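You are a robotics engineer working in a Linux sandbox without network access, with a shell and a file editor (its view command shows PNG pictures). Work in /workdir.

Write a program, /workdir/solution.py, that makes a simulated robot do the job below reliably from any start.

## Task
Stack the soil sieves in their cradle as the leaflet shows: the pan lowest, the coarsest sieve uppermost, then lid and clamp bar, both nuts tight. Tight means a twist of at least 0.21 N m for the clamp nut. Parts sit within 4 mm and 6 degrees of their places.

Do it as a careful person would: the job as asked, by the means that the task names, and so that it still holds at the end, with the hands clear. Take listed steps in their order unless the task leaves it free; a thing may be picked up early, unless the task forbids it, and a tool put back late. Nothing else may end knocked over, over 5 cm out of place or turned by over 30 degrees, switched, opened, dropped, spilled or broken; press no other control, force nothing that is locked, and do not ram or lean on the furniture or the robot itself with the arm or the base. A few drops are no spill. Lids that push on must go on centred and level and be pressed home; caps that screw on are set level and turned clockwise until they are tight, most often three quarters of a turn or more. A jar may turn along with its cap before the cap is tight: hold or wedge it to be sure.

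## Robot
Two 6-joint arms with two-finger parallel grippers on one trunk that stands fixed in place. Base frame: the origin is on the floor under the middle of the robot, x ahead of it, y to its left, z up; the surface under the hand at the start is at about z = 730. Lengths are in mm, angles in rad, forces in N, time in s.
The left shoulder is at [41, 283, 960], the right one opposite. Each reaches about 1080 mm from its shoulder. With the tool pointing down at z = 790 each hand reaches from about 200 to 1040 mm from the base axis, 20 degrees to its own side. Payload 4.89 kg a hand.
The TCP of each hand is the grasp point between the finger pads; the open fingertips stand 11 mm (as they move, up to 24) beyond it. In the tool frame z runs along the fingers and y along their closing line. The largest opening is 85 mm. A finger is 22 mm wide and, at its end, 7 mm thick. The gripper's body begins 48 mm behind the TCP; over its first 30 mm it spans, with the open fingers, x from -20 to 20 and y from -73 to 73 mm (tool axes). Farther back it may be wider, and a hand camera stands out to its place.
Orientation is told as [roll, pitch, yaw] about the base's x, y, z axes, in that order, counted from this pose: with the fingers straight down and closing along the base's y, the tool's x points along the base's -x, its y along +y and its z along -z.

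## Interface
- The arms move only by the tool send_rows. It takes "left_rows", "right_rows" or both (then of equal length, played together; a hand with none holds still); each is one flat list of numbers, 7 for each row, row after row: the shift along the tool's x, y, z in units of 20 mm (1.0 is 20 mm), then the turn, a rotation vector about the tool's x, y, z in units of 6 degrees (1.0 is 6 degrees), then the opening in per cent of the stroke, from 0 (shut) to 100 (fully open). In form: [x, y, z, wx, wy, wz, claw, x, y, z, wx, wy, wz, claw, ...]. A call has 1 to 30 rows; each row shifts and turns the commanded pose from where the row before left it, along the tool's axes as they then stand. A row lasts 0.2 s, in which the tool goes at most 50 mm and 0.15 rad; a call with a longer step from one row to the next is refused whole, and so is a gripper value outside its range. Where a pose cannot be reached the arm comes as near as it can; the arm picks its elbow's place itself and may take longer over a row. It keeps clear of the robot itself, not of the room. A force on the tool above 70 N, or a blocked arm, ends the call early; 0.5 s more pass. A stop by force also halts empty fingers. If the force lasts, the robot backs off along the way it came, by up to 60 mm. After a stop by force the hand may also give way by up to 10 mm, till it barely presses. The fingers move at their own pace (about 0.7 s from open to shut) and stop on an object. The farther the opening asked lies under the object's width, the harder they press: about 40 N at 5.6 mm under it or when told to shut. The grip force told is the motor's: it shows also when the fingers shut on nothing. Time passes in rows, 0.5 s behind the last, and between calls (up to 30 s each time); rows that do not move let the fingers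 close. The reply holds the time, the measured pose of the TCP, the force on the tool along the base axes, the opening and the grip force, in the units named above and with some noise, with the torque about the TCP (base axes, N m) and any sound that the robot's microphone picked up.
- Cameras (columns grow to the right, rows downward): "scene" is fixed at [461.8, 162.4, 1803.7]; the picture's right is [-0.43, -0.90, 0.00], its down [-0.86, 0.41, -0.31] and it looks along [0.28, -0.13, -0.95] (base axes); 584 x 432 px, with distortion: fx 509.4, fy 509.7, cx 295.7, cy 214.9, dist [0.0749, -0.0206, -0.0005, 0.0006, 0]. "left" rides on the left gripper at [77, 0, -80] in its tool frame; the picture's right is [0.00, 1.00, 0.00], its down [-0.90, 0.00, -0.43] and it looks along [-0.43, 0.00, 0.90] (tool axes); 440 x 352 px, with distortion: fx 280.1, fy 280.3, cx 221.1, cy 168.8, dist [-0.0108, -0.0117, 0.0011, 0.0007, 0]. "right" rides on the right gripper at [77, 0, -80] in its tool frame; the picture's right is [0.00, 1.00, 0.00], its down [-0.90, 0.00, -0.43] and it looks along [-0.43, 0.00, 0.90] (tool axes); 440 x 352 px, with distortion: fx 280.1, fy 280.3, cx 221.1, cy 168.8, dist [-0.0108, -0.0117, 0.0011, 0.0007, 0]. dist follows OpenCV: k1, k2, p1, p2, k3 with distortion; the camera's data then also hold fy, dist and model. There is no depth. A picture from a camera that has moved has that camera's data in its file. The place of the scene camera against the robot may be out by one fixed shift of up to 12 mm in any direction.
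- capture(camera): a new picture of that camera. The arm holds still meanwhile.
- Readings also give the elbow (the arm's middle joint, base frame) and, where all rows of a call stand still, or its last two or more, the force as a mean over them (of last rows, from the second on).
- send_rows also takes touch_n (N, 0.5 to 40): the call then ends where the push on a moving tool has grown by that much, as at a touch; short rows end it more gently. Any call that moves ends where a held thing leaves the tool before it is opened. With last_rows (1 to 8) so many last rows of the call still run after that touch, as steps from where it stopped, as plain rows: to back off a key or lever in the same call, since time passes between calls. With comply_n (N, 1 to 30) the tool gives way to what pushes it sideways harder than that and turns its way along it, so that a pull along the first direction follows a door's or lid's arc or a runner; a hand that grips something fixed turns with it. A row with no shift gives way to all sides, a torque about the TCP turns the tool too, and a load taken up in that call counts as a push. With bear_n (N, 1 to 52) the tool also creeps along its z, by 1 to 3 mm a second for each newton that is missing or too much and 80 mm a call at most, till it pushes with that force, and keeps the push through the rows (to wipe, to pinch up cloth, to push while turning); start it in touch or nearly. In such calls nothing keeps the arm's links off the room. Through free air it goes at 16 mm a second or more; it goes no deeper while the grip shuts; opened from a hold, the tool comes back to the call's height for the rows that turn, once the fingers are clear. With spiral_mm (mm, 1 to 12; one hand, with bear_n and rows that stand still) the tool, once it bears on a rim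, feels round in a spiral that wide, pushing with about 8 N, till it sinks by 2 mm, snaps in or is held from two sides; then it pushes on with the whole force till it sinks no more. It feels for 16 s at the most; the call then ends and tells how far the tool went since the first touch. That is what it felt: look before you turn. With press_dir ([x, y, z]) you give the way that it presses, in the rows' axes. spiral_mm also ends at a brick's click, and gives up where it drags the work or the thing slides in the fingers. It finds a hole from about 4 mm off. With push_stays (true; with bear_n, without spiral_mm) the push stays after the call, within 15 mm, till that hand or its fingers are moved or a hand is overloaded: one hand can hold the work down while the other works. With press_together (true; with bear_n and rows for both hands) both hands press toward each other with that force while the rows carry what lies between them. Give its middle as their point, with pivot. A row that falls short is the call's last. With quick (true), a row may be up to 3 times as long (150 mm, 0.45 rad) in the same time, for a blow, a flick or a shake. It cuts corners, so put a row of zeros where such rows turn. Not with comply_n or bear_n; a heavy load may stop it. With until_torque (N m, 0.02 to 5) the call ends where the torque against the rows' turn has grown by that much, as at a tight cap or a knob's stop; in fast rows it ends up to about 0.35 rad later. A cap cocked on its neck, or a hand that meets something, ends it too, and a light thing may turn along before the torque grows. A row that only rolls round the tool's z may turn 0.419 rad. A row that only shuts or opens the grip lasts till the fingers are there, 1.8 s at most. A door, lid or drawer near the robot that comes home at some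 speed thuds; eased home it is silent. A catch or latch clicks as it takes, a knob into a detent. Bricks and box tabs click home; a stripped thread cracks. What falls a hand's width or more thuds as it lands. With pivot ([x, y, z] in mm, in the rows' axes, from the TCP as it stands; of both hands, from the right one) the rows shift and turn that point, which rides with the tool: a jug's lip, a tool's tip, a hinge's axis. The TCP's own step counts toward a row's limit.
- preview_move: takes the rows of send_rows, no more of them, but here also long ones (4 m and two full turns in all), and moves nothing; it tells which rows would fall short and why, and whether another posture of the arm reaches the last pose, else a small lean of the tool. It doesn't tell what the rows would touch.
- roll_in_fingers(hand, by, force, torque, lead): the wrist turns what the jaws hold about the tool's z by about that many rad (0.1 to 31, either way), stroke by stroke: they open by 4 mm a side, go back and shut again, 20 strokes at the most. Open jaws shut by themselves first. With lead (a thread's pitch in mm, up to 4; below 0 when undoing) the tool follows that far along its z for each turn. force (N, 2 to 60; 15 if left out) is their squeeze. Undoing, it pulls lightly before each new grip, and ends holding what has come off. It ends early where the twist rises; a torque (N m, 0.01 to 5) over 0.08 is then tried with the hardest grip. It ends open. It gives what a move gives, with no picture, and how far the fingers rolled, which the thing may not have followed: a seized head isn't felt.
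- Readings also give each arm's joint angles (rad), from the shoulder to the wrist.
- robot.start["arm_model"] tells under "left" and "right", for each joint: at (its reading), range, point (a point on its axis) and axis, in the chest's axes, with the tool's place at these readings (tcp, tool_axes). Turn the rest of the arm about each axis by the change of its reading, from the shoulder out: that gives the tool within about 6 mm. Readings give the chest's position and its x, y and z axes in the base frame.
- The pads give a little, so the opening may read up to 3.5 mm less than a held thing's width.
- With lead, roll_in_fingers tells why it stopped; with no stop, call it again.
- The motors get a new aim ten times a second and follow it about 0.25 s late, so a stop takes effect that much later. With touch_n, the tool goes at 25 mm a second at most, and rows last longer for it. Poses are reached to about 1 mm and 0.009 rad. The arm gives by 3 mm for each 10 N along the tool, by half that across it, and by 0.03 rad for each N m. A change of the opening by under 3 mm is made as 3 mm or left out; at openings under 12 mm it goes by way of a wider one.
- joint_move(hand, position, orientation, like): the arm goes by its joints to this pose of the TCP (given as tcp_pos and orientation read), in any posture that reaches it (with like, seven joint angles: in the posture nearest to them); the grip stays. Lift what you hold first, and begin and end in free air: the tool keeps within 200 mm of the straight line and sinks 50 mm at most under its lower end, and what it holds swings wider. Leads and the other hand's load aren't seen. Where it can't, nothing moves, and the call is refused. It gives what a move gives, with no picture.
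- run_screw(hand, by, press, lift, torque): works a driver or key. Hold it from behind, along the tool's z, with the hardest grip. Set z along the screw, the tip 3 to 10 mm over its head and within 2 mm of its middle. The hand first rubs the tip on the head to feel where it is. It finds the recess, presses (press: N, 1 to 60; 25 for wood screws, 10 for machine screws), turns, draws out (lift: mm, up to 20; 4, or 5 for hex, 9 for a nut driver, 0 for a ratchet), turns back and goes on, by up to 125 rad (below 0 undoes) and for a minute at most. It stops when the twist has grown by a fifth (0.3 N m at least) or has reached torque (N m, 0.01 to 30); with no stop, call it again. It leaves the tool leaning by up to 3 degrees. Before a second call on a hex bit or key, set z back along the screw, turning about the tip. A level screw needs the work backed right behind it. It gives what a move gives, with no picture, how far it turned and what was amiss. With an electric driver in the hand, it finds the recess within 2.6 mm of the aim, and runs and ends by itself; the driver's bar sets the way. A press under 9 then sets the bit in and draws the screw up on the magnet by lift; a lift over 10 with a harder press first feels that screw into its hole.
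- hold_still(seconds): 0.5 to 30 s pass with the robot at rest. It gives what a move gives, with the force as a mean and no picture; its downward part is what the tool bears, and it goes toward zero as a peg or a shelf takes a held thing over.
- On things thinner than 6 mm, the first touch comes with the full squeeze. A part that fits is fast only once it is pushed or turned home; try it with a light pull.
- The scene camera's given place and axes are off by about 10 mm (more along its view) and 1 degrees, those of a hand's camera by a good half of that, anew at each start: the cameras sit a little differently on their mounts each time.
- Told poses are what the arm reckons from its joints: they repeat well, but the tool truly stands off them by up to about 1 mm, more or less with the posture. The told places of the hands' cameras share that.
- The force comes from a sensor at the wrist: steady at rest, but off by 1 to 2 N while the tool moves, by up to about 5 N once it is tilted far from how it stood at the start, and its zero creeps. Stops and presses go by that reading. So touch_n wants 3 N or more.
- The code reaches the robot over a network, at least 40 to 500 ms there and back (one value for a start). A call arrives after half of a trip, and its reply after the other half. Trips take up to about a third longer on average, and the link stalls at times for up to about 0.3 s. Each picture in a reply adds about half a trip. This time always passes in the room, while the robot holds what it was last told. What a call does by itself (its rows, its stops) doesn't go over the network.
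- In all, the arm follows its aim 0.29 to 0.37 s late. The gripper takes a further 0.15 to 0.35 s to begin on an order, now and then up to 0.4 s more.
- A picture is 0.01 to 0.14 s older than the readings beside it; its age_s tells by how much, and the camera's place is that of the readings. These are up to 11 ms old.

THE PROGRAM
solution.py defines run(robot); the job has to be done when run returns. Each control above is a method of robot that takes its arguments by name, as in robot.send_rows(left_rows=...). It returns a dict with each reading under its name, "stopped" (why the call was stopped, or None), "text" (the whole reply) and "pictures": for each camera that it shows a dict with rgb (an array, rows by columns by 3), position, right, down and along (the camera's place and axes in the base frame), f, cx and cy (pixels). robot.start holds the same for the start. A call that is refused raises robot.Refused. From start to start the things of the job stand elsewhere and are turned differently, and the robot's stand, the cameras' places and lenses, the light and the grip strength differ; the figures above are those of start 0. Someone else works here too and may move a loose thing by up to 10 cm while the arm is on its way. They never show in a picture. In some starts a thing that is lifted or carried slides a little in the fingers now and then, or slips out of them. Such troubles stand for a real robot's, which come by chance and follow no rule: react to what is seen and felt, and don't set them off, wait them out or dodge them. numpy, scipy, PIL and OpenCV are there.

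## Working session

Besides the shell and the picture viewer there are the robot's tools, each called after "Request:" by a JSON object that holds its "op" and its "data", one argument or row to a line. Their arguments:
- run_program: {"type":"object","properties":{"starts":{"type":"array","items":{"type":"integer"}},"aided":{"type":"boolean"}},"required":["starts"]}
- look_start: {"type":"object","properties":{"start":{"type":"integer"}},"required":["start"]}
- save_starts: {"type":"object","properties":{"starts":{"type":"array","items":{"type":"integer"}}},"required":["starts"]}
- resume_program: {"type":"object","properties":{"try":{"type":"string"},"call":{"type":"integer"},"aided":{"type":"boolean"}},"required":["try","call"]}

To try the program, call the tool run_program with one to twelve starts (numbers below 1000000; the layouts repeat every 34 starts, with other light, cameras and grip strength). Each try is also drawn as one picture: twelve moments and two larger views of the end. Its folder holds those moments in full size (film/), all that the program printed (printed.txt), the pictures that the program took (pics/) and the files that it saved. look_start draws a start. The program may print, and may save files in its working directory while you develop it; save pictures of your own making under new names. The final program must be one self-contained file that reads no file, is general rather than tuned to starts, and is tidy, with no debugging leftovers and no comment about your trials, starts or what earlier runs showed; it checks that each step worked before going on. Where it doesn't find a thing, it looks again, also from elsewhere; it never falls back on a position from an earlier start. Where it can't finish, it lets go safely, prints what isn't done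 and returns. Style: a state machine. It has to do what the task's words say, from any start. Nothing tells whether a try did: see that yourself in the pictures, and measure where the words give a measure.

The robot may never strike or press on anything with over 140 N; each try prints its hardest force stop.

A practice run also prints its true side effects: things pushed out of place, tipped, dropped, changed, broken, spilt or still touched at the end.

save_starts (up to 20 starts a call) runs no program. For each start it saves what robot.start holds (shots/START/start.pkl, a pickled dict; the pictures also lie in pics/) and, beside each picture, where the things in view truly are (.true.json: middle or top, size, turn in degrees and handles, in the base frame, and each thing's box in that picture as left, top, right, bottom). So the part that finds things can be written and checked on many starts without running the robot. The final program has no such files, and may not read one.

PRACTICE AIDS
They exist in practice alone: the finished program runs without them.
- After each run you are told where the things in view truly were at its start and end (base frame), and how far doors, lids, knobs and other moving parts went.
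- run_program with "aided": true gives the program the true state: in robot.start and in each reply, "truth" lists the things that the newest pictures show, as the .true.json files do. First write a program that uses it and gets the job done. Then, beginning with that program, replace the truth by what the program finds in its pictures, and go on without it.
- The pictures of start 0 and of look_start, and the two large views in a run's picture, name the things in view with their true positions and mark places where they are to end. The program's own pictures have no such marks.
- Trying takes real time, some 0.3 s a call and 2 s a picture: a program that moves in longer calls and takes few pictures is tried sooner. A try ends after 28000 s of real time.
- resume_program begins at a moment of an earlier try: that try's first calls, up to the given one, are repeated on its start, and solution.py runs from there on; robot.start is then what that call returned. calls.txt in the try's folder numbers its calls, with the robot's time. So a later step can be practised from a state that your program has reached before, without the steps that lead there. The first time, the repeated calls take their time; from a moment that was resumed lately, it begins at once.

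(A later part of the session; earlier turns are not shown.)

Request:
{"op": "run_program", "data": {
  "starts": [33,58,59,60,61,62,63,64,65,66,67]
}}

```text
start 33: the program ran to its end; ended at 1352 s after 609 calls; force stops 0; side effects: none; picture: runs/040_start33/film.png
truly, at the start (base frame, mm): sieve cradle middle [882.0, -1.0, 827.0], turned -99.0 degrees; sieve pan middle [820.0, 405.0, 749.0], turned -22.0 degrees; yellow soil sieve middle [674.0, -171.0, 750.0], turned -141.0 degrees; blue soil sieve middle [839.0, 182.0, 752.0], turned -180.0 degrees; red soil sieve middle [809.0, -414.0, 752.0], turned -47.0 degrees; green soil sieve middle [645.0, 380.0, 751.0], turned -86.0 degrees; orange soil sieve middle [846.0, -214.0, 752.0], turned -20.0 degrees; purple soil sieve middle [736.0, 172.0, 751.0], turned 102.0 degrees; sieve lid middle [680.0, -385.0, 752.0], turned 112.0 degrees; clamp bar middle [952.0, 369.0, 744.0], turned 129.0 degrees; clamp nut middle [947.0, -193.0, 746.0], turned -22.0 degrees; clamp nut middle [731.0, -278.0, 746.0], turned -116.0 degrees; sieve board middle [800.0, 300.0, 737.0], turned -90.0 degrees; clamp board middle [800.0, -300.0, 734.0], turned -90.0 degrees
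truly, at the end (base frame, mm): sieve cradle middle [816.0, 4.0, 827.0], turned -60.0 degrees; sieve pan middle [816.0, 5.0, 753.0], turned -52.0 degrees; yellow soil sieve middle [816.0, 5.0, 772.0], turned -165.0 degrees; blue soil sieve middle [815.0, 4.0, 794.0], turned -180.0 degrees; red soil sieve middle [815.0, 5.0, 816.0], turned -42.0 degrees; green soil sieve middle [815.0, 4.0, 838.0], turned -121.0 degrees; orange soil sieve middle [815.0, 5.0, 860.0], turned -30.0 degrees; purple soil sieve middle [815.0, 5.0, 882.0], turned 97.0 degrees; sieve lid middle [815.0, 5.0, 904.0], turned 112.0 degrees; clamp bar middle [816.0, 5.0, 907.0], turned 120.0 degrees; clamp nut middle [783.0, 62.0, 921.0], turned -31.0 degrees; clamp nut middle [848.0, -53.0, 921.0], turned -98.0 degrees; clamp board middle [800.0, -300.0, 734.0], turned -90.0 degrees; sieve board middle [801.0, 300.0, 737.0], turned -90.0 degrees
done: the sieves are stacked and clamped

start 58: the program ran to its end; ended at 1732 s after 660 calls; force stops 0; side effects: none; picture: runs/040_start58/film.png
truly, at the start (base frame, mm): sieve cradle middle [819.0, 70.0, 827.0], turned 13.0 degrees; sieve pan middle [807.0, 398.0, 749.0], turned 174.0 degrees; yellow soil sieve middle [697.0, -290.0, 752.0], turned -35.0 degrees; blue soil sieve middle [813.0, 223.0, 752.0], turned -92.0 degrees; red soil sieve middle [826.0, -384.0, 752.0], turned 28.0 degrees; green soil sieve middle [690.0, 423.0, 752.0], turned 172.0 degrees; orange soil sieve middle [825.0, -238.0, 752.0], turned -97.0 degrees; purple soil sieve middle [673.0, 294.0, 752.0], turned 142.0 degrees; sieve lid middle [646.0, -412.0, 751.0], turned 172.0 degrees; clamp bar middle [921.0, 316.0, 751.0], turned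 -72.0 degrees; clamp nut middle [908.0, -181.0, 746.0], turned -167.0 degrees; clamp nut middle [968.0, -383.0, 741.0], turned -74.0 degrees; sieve board middle [783.0, 310.0, 737.0], turned -94.0 degrees; clamp board middle [806.0, -296.0, 734.0], turned -89.0 degrees
truly, at the end (base frame, mm): sieve cradle middle [746.0, -13.0, 827.0], turned 41.0 degrees; sieve pan middle [746.0, -12.0, 753.0], turned 150.0 degrees; yellow soil sieve middle [746.0, -12.0, 772.0], turned -33.0 degrees; blue soil sieve middle [747.0, -12.0, 794.0], turned -100.0 degrees; red soil sieve middle [746.0, -12.0, 816.0], turned 28.0 degrees; green soil sieve middle [746.0, -12.0, 837.0], turned 134.0 degrees; orange soil sieve middle [746.0, -12.0, 859.0], turned -105.0 degrees; purple soil sieve middle [746.0, -12.0, 881.0], turned 144.0 degrees; sieve lid middle [746.0, -12.0, 904.0], turned -153.0 degrees; clamp bar middle [746.0, -12.0, 906.0], turned 41.0 degrees; clamp nut middle [796.0, 31.0, 920.0], turned -32.0 degrees; clamp nut middle [696.0, -56.0, 920.0], turned 27.0 degrees; sieve board middle [783.0, 310.0, 737.0], turned -94.0 degrees; clamp board middle [806.0, -296.0, 734.0], turned -89.0 degrees
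CARRY: stopped in row 4 (left hand): the held thing left the tool; the commanded pose is now the measured one
done: the sieves are stacked and clamped

start 59: the program ran to its end; ended at 1645 s after 643 calls; force stops 0; side effects: none; picture: runs/040_start59/film.png
truly, at the start (base frame, mm): sieve cradle middle [770.0, 68.0, 827.0], turned 139.0 degrees; sieve pan middle [880.0, 415.0, 749.0], turned -156.0 degrees; yellow soil sieve middle [724.0, -301.0, 752.0], turned -93.0 degrees; blue soil sieve middle [820.0, 242.0, 752.0], turned -104.0 degrees; red soil sieve middle [886.0, -431.0, 750.0], turned -72.0 degrees; green soil sieve middle [705.0, 428.0, 751.0], turned -24.0 degrees; orange soil sieve middle [822.0, -177.0, 752.0], turned -151.0 degrees; purple soil sieve middle [689.0, 280.0, 752.0], turned 158.0 degrees; sieve lid middle [728.0, -418.0, 752.0], turned 176.0 degrees; clamp bar middle [936.0, 240.0, 750.0], turned -105.0 degrees; clamp nut middle [905.0, -286.0, 746.0], turned -131.0 degrees; clamp nut middle [909.0, -168.0, 741.0], turned 97.0 degrees; sieve board middle [800.0, 300.0, 737.0], turned -90.0 degrees; clamp board middle [800.0, -300.0, 734.0], turned -90.0 degrees
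truly, at the end (base frame, mm): sieve cradle middle [771.0, 51.0, 827.0], turned 130.0 degrees; blue soil sieve middle [771.0, 51.0, 794.0], turned -111.0 degrees; red soil sieve middle [770.0, 51.0, 816.0], turned -57.0 degrees; green soil sieve middle [770.0, 50.0, 837.0], turned -41.0 degrees; orange soil sieve middle [770.0, 50.0, 859.0], turned -166.0 degrees; purple soil sieve middle [771.0, 50.0, 881.0], turned 139.0 degrees; sieve lid middle [771.0, 50.0, 904.0], turned -170.0 degrees; clamp bar middle [771.0, 50.0, 906.0], turned 130.0 degrees; clamp nut middle [814.0, 0.0, 920.0], turned -140.0 degrees; clamp board middle [800.0, -300.0, 734.0], turned -90.0 degrees; sieve board middle [800.0, 300.0, 737.0], turned -90.0 degrees
done: the sieves are stacked and clamped

start 60: the program ran to its end; ended at 1571 s after 696 calls; force stops 0; side effects: none; picture: runs/040_start60/film.png
truly, at the start (base frame, mm): sieve cradle middle [741.0, -192.0, 827.0], turned 8.0 degrees; sieve pan middle [860.0, 246.0, 749.0], turned -108.0 degrees; yellow soil sieve middle [654.0, -399.0, 752.0], turned -78.0 degrees; blue soil sieve middle [806.0, 118.0, 752.0], turned -90.0 degrees; red soil sieve middle [818.0, -476.0, 752.0], turned -122.0 degrees; green soil sieve middle [644.0, 274.0, 751.0], turned 75.0 degrees; orange soil sieve middle [820.0, -342.0, 752.0], turned -98.0 degrees; purple soil sieve middle [675.0, 110.0, 752.0], turned 151.0 degrees; sieve lid middle [680.0, -505.0, 752.0], turned 174.0 degrees; clamp bar middle [958.0, 311.0, 744.0], turned -89.0 degrees; clamp nut middle [915.0, -355.0, 746.0], turned -90.0 degrees; clamp nut middle [942.0, -304.0, 746.0], turned -76.0 degrees; clamp board middle [800.0, -400.0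, 734.0], turned -90.0 degrees; sieve board middle [806.0, 221.0, 737.0], turned -87.0 degrees
truly, at the end (base frame, mm): sieve cradle middle [736.0, -128.0, 827.0], turned 45.0 degrees; sieve pan middle [736.0, -128.0, 753.0], turned -113.0 degrees; yellow soil sieve middle [735.0, -128.0, 772.0], turned -63.0 degrees; blue soil sieve middle [735.0, -128.0, 794.0], turned -80.0 degrees; red soil sieve middle [735.0, -128.0, 816.0], turned -104.0 degrees; green soil sieve middle [735.0, -128.0, 837.0], turned 70.0 degrees; orange soil sieve middle [735.0, -128.0, 859.0], turned -93.0 degrees; purple soil sieve middle [735.0, -128.0, 881.0], turned 171.0 degrees; sieve lid middle [735.0, -127.0, 904.0], turned -152.0 degrees; clamp bar middle [735.0, -127.0, 906.0], turned 45.0 degrees; clamp nut middle [689.0, -174.0, 920.0], turned 50.0 degrees; clamp board middle [800.0, -400.0, 734.0], turned -90.0 degrees
CARRY: stopped in row 7 (left hand): the held thing left the tool; the commanded pose is now the measured one
done: the sieves are stacked and clamped

start 61: the program ran to its end; ended at 1629 s after 689 calls; force stops 0; side effects: none; picture: runs/040_start61/film.png
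truly, at the start (base frame, mm): sieve cradle middle [859.0, 81.0, 827.0], turned 35.0 degrees; sieve pan middle [807.0, 461.0, 749.0], turned 97.0 degrees; yellow soil sieve middle [662.0, -143.0, 752.0], turned -1.0 degrees; blue soil sieve middle [817.0, 290.0, 752.0], turned -102.0 degrees; red soil sieve middle [812.0, -304.0, 752.0], turned -86.0 degrees; green soil sieve middle [663.0, 374.0, 752.0], turned 97.0 degrees; orange soil sieve middle [823.0, -128.0, 752.0], turned 31.0 degrees; purple soil sieve middle [703.0, 238.0, 752.0], turned -178.0 degrees; sieve lid middle [695.0, -373.0, 751.0], turned -3.0 degrees; clamp bar middle [915.0, 352.0, 751.0], turned -88.0 degrees; clamp nut middle [956.0, -160.0, 741.0], turned 116.0 degrees; clamp nut middle [650.0, -256.0, 746.0], turned -22.0 degrees; sieve board middle [795.0, 348.0, 737.0], turned -88.0 degrees; clamp board middle [794.0, -246.0, 734.0], turned -91.0 degrees
truly, at the end (base frame, mm): sieve cradle middle [751.0, -3.0, 827.0], turned 48.0 degrees; sieve pan middle [750.0, -3.0, 753.0], turned 77.0 degrees; yellow soil sieve middle [750.0, -3.0, 772.0], turned -8.0 degrees; blue soil sieve middle [750.0, -3.0, 794.0], turned -103.0 degrees; red soil sieve middle [751.0, -3.0, 816.0], turned -80.0 degrees; green soil sieve middle [751.0, -3.0, 837.0], turned 80.0 degrees; orange soil sieve middle [750.0, -4.0, 859.0], turned 15.0 degrees; purple soil sieve middle [751.0, -4.0, 881.0], turned -171.0 degrees; sieve lid middle [750.0, -3.0, 904.0], turned 32.0 degrees; clamp bar middle [751.0, -3.0, 906.0], turned -132.0 degrees; clamp nut middle [795.0, 45.0, 920.0], turned -98.0 degrees; clamp nut middle [706.0, -52.0, 920.0], turned 109.0 degrees; sieve board middle [795.0, 348.0,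 737.0], turned -88.0 degrees; clamp board middle [794.0, -246.0, 734.0], turned -91.0 degrees
done: the sieves are stacked and clamped

start 62: the program ran to its end; ended at 1560 s after 707 calls; force stops 0; side effects: none; picture: runs/040_start62/film.png
truly, at the start (base frame, mm): sieve cradle middle [870.0, 70.0, 827.0], turned -151.0 degrees; sieve pan middle [820.0, 408.0, 749.0], turned -90.0 degrees; yellow soil sieve middle [709.0, -195.0, 752.0], turned 5.0 degrees; blue soil sieve middle [782.0, 278.0, 752.0], turned 20.0 degrees; red soil sieve middle [829.0, -321.0, 752.0], turned -83.0 degrees; green soil sieve middle [650.0, 479.0, 750.0], turned -107.0 degrees; orange soil sieve middle [848.0, -135.0, 751.0], turned 7.0 degrees; purple soil sieve middle [660.0, 264.0, 752.0], turned 122.0 degrees; sieve lid middle [685.0, -361.0, 752.0], turned 56.0 degrees; clamp bar middle [923.0, 327.0, 751.0], turned -111.0 degrees; clamp nut middle [924.0, -198.0, 746.0], turned -7.0 degrees; clamp nut middle [945.0, -142.0, 746.0], turned -136.0 degrees; sieve board middle [800.0, 350.0, 737.0], turned -90.0 degrees; clamp board middle [808.0, -264.0, 734.0], turned -88.0 degrees
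truly, at the end (base frame, mm): sieve cradle middle [745.0, -18.0, 827.0], turned -141.0 degrees; sieve pan middle [745.0, -17.0, 753.0], turned -116.0 degrees; green soil sieve middle [745.0, -17.0, 837.0], turned -147.0 degrees; orange soil sieve middle [744.0, -17.0, 859.0], turned -9.0 degrees; purple soil sieve middle [745.0, -17.0, 881.0], turned 121.0 degrees; sieve lid middle [745.0, -17.0, 904.0], turned 75.0 degrees; clamp bar middle [746.0, -18.0, 906.0], turned -141.0 degrees; clamp nut middle [797.0, 24.0, 920.0], turned 144.0 degrees; clamp nut middle [694.0, -59.0, 920.0], turned -34.0 degrees; sieve board middle [800.0, 350.0, 737.0], turned -90.0 degrees; clamp board middle [808.0, -264.0, 734.0], turned -88.0 degrees
done: the sieves are stacked and clamped

start 63: the program ran to its end; ended at 1711 s after 693 calls; force stops 0; side effects: none; picture: runs/040_start63/film.png
truly, at the start (base frame, mm): sieve cradle middle [859.0, 92.0, 827.0], turned -7.0 degrees; sieve pan middle [819.0, 414.0, 749.0], turned 174.0 degrees; yellow soil sieve middle [680.0, -142.0, 752.0], turned 63.0 degrees; blue soil sieve middle [825.0, 268.0, 752.0], turned -96.0 degrees; red soil sieve middle [813.0, -368.0, 752.0], turned -43.0 degrees; green soil sieve middle [683.0, 438.0, 750.0], turned 48.0 degrees; orange soil sieve middle [817.0, -148.0, 752.0], turned 155.0 degrees; purple soil sieve middle [711.0, 253.0, 752.0], turned -85.0 degrees; sieve lid middle [683.0, -331.0, 752.0], turned -40.0 degrees; clamp bar middle [916.0, 339.0, 751.0], turned -82.0 degrees; clamp nut middle [957.0, -163.0, 741.0], turned -22.0 degrees; clamp nut middle [740.0, -239.0, 746.0], turned 44.0 degrees; clamp board middle [797.0, -245.0, 734.0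], turned -90.0 degrees; sieve board middle [797.0, 323.0, 737.0], turned -82.0 degrees
truly, at the end (base frame, mm): sieve cradle middle [775.0, 51.0, 827.0], turned -46.0 degrees; sieve pan middle [774.0, 51.0, 753.0], turned 153.0 degrees; yellow soil sieve middle [774.0, 51.0, 772.0], turned 52.0 degrees; blue soil sieve middle [774.0, 52.0, 794.0], turned -102.0 degrees; red soil sieve middle [775.0, 51.0, 816.0], turned -26.0 degrees; green soil sieve middle [774.0, 51.0, 837.0], turned 28.0 degrees; orange soil sieve middle [774.0, 51.0, 859.0], turned 144.0 degrees; purple soil sieve middle [774.0, 51.0, 881.0], turned -101.0 degrees; sieve lid middle [774.0, 51.0, 904.0], turned -41.0 degrees; clamp bar middle [775.0, 51.0, 906.0], turned -46.0 degrees; clamp nut middle [821.0, 4.0, 920.0], turned 119.0 degrees; clamp nut middle [729.0, 99.0, 920.0], turned 177.0 degrees; sieve board middle [797.0, 323.0, 737.0], turned -82.0 degrees
done: the sieves are stacked and clamped

start 64: the program ran to its end; ended at 1658 s after 661 calls; force stops 0; side effects: none; picture: runs/040_start64/film.png
truly, at the start (base frame, mm): sieve cradle middle [762.0, -41.0, 827.0], turned -163.0 degrees; sieve pan middle [792.0, 323.0, 749.0], turned -159.0 degrees; yellow soil sieve middle [676.0, -295.0, 752.0], turned -32.0 degrees; blue soil sieve middle [810.0, 147.0, 752.0], turned -103.0 degrees; red soil sieve middle [819.0, -516.0, 751.0], turned 162.0 degrees; green soil sieve middle [666.0, 255.0, 752.0], turned 23.0 degrees; orange soil sieve middle [895.0, -269.0, 751.0], turned 100.0 degrees; purple soil sieve middle [675.0, 130.0, 752.0], turned -170.0 degrees; sieve lid middle [690.0, -490.0, 752.0], turned 157.0 degrees; clamp bar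 middle [949.0, 230.0, 744.0], turned -172.0 degrees; clamp nut middle [799.0, -353.0, 746.0], turned 96.0 degrees; clamp nut middle [930.0, -446.0, 741.0], turned 110.0 degrees; clamp board middle [771.0, -389.0, 734.0], turned -92.0 degrees; sieve board middle [794.0, 215.0, 737.0], turned -76.0 degrees
truly, at the end (base frame, mm): sieve cradle middle [762.0, -41.0, 827.0], turned -163.0 degrees; yellow soil sieve middle [761.0, -40.0, 772.0], turned -60.0 degrees; blue soil sieve middle [761.0, -40.0, 794.0], turned -117.0 degrees; red soil sieve middle [761.0, -40.0, 816.0], turned -123.0 degrees; green soil sieve middle [761.0, -40.0, 837.0], turned -6.0 degrees; orange soil sieve middle [761.0, -41.0, 859.0], turned 161.0 degrees; purple soil sieve middle [761.0, -40.0, 881.0], turned -177.0 degrees; sieve lid middle [762.0, -41.0, 904.0], turned -171.0 degrees; clamp bar middle [762.0, -40.0, 906.0], turned -163.0 degrees; clamp nut middle [699.0, -60.0, 920.0], turned -65.0 degrees; clamp board middle [770.0, -389.0, 734.0], turned -93.0 degrees
GRASP: a pose was not reached
done: the sieves are stacked and clamped

start 65: the program ran to its end; ended at 1510 s after 640 calls; force stops 0; side effects: none; picture: runs/040_start65/film.png
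truly, at the start (base frame, mm): sieve cradle middle [846.0, 51.0, 827.0], turned -60.0 degrees; sieve pan middle [822.0, 474.0, 748.0], turned -83.0 degrees; yellow soil sieve middle [727.0, -193.0, 752.0], turned -122.0 degrees; blue soil sieve middle [839.0, 318.0, 752.0], turned -152.0 degrees; red soil sieve middle [881.0, -338.0, 752.0], turned 153.0 degrees; green soil sieve middle [692.0, 438.0, 751.0], turned 140.0 degrees; orange soil sieve middle [879.0, -177.0, 752.0], turned -98.0 degrees; purple soil sieve middle [715.0, 227.0, 751.0], turned -143.0 degrees; sieve lid middle [707.0, -327.0, 752.0], turned 18.0 degrees; clamp bar middle [970.0, 350.0, 751.0], turned -90.0 degrees; clamp nut middle [968.0, -122.0, 746.0], turned -10.0 degrees; clamp nut middle [991.0, -266.0, 746.0], turned 149.0 degrees; clamp board middle [860.0, -235.0, 734.0], turned -90.0 degrees; sieve board middle [850.0, 350.0, 737.0], turned -90.0 degrees
truly, at the end (base frame, mm): sieve cradle middle [779.0, -15.0, 827.0], turned -105.0 degrees; sieve pan middle [778.0, -15.0, 753.0], turned -154.0 degrees; yellow soil sieve middle [779.0, -15.0, 772.0], turned -112.0 degrees; blue soil sieve middle [779.0, -16.0, 794.0], turned 153.0 degrees; red soil sieve middle [779.0, -16.0, 816.0], turned 178.0 degrees; green soil sieve middle [779.0, -16.0, 837.0], turned 71.0 degrees; orange soil sieve middle [778.0, -16.0, 859.0], turned -87.0 degrees; purple soil sieve middle [778.0, -16.0, 881.0], turned 169.0 degrees; sieve lid middle [778.0, -16.0, 904.0], turned 49.0 degrees; clamp bar middle [778.0, -15.0, 906.0], turned 75.0 degrees; clamp nut middle [762.0, -79.0, 920.0], turned -139.0 degrees; clamp nut middle [795.0, 48.0, 920.0], turned -170.0 degrees; sieve board middle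 [850.0, 350.0, 737.0], turned -90.0 degrees
done: the sieves are stacked and clamped

start 66: the program ran to its end; ended at 1405 s after 588 calls; force stops 0; side effects: none; picture: runs/040_start66/film.png
truly, at the start (base frame, mm): sieve cradle middle [792.0, -58.0, 827.0], turned 111.0 degrees; sieve pan middle [822.0, 350.0, 749.0], turned -178.0 degrees; yellow soil sieve middle [699.0, -265.0, 752.0], turned 20.0 degrees; blue soil sieve middle [796.0, 216.0, 752.0], turned -102.0 degrees; red soil sieve middle [812.0, -469.0, 752.0], turned 82.0 degrees; green soil sieve middle [686.0, 372.0, 752.0], turned -144.0 degrees; orange soil sieve middle [946.0, -423.0, 752.0], turned 122.0 degrees; purple soil sieve middle [677.0, 154.0, 752.0], turned -5.0 degrees; sieve lid middle [647.0, -433.0, 752.0], turned 22.0 degrees; clamp bar middle [895.0, 277.0, 751.0], turned -88.0 degrees; clamp nut middle [961.0, -251.0, 742.0], turned 92.0 degrees; clamp nut middle [933.0, -340.0, 746.0], turned 179.0 degrees; sieve board middle [775.0, 273.0, 737.0], turned -88.0 degrees
truly, at the end (base frame, mm): sieve cradle middle [792.0, -58.0, 827.0], turned 111.0 degrees; sieve pan middle [792.0, -58.0, 753.0], turned 158.0 degrees; yellow soil sieve middle [792.0, -58.0, 772.0], turned 0.0 degrees; blue soil sieve middle [792.0, -58.0, 794.0], turned -126.0 degrees; red soil sieve middle [792.0, -58.0, 816.0], turned 78.0 degrees; green soil sieve middle [792.0, -57.0, 837.0], turned 176.0 degrees; orange soil sieve middle [792.0, -58.0, 859.0], turned 118.0 degrees; purple soil sieve middle [792.0, -58.0, 881.0], turned -19.0 degrees; sieve lid middle [792.0, -57.0, 904.0], turned 13.0 degrees; clamp bar middle [793.0, -58.0, 906.0], turned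 -69.0 degrees; clamp nut middle [769.0, 4.0, 920.0], turned -137.0 degrees; clamp nut middle [815.0, -120.0, 920.0], turned -100.0 degrees; clamp board middle [800.0, -350.0, 734.0], turned -90.0 degrees; sieve board middle [775.0, 273.0, 737.0], turned -88.0 degrees
done: the sieves are stacked and clamped

start 67: the program ran to its end; ended at 1567 s after 641 calls; force stops 0; side effects: none; picture: runs/040_start67/film.png
truly, at the start (base frame, mm): sieve cradle middle [882.0, -1.0, 827.0], turned -99.0 degrees; sieve pan middle [820.0, 405.0, 749.0], turned -22.0 degrees; yellow soil sieve middle [674.0, -171.0, 750.0], turned -141.0 degrees; blue soil sieve middle [839.0, 182.0, 752.0], turned -180.0 degrees; red soil sieve middle [809.0, -414.0, 752.0], turned -47.0 degrees; green soil sieve middle [645.0, 380.0, 751.0], turned -86.0 degrees; orange soil sieve middle [846.0, -214.0, 752.0], turned -20.0 degrees; purple soil sieve middle [736.0, 172.0, 751.0], turned 102.0 degrees; sieve lid middle [680.0, -385.0, 752.0], turned 112.0 degrees; clamp bar middle [952.0, 369.0, 744.0], turned 129.0 degrees; clamp nut middle [947.0, -193.0, 746.0], turned -22.0 degrees; clamp nut middle [731.0, -278.0, 746.0], turned -116.0 degrees; sieve board middle [800.0, 300.0, 737.0], turned -90.0 degrees; clamp board middle [800.0, -300.0, 734.0], turned -90.0 degrees
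truly, at the end (base frame, mm): sieve cradle middle [815.0, 5.0, 827.0], turned -60.0 degrees; sieve pan middle [816.0, 5.0, 753.0], turned -53.0 degrees; yellow soil sieve middle [817.0, 6.0, 772.0], turned -167.0 degrees; blue soil sieve middle [817.0, 6.0, 794.0], turned 160.0 degrees; red soil sieve middle [816.0, 6.0, 816.0], turned -60.0 degrees; green soil sieve middle [816.0, 5.0, 837.0], turned -115.0 degrees; orange soil sieve middle [816.0, 5.0, 859.0], turned -30.0 degrees; purple soil sieve middle [816.0, 6.0, 881.0], turned 98.0 degrees; sieve lid middle [816.0, 5.0, 904.0], turned 112.0 degrees; clamp bar middle [816.0, 5.0, 906.0], turned 120.0 degrees; clamp nut middle [783.0, 62.0, 920.0], turned 130.0 degrees; clamp nut middle [848.0, -52.0, 920.0], turned -5.0 degrees; clamp board middle [800.0, -300.0, 734.0], turned -90.0 degrees; sieve board middle [802.0, 301.0, 737.0], turned -90.0 degrees
done: the sieves are stacked and clamped
```

```bash
cd /workdir; md5sum solution.py; wc -l solution.py; for s in 59 60 62 64; do echo == $s; ls runs/040_start$s; ls runs/040_start$s/pics | tail -8; ls runs/040_start$s/film | tail -4; tail -15 runs/040_start$s/printed.txt; done
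```

```text
7053f272a0ac224d39ff1158481e40c3  solution.py
1872 solution.py
== 59
calls.txt
film
film.png
pics
printed.txt
solution.py
660_right.json
660_right.png
673_right.json
673_right.png
683_right.json
683_right.png
693_right.json
693_right.png
08_926s.png
09_1151s.png
10_1463s.png
11_1645s.png
done: the sieves are stacked and clamped
== 60
calls.txt
film
film.png
pics
printed.txt
solution.py
712_right.json
712_right.png
722_right.json
722_right.png
733_right.json
733_right.png
743_right.json
743_right.png
08_904s.png
09_1122s.png
10_1365s.png
11_1571s.png
CARRY: stopped in row 7 (left hand): the held thing left the tool; the commanded pose is now the measured one
done: the sieves are stacked and clamped
== 62
calls.txt
film
film.png
pics
printed.txt
solution.py
724_right.json
724_right.png
735_right.json
735_right.png
747_right.json
747_right.png
757_right.json
757_right.png
08_912s.png
09_1100s.png
10_1391s.png
11_1560s.png
done: the sieves are stacked and clamped
== 64
calls.txt
film
film.png
pics
printed.txt
solution.py
678_right.json
678_right.png
689_right.json
689_right.png
700_right.json
700_right.png
710_right.json
710_right.png
08_982s.png
09_1224s.png
10_1465s.png
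11_1658s.png
GRASP: a pose was not reached
done: the sieves are stacked and clamped
```

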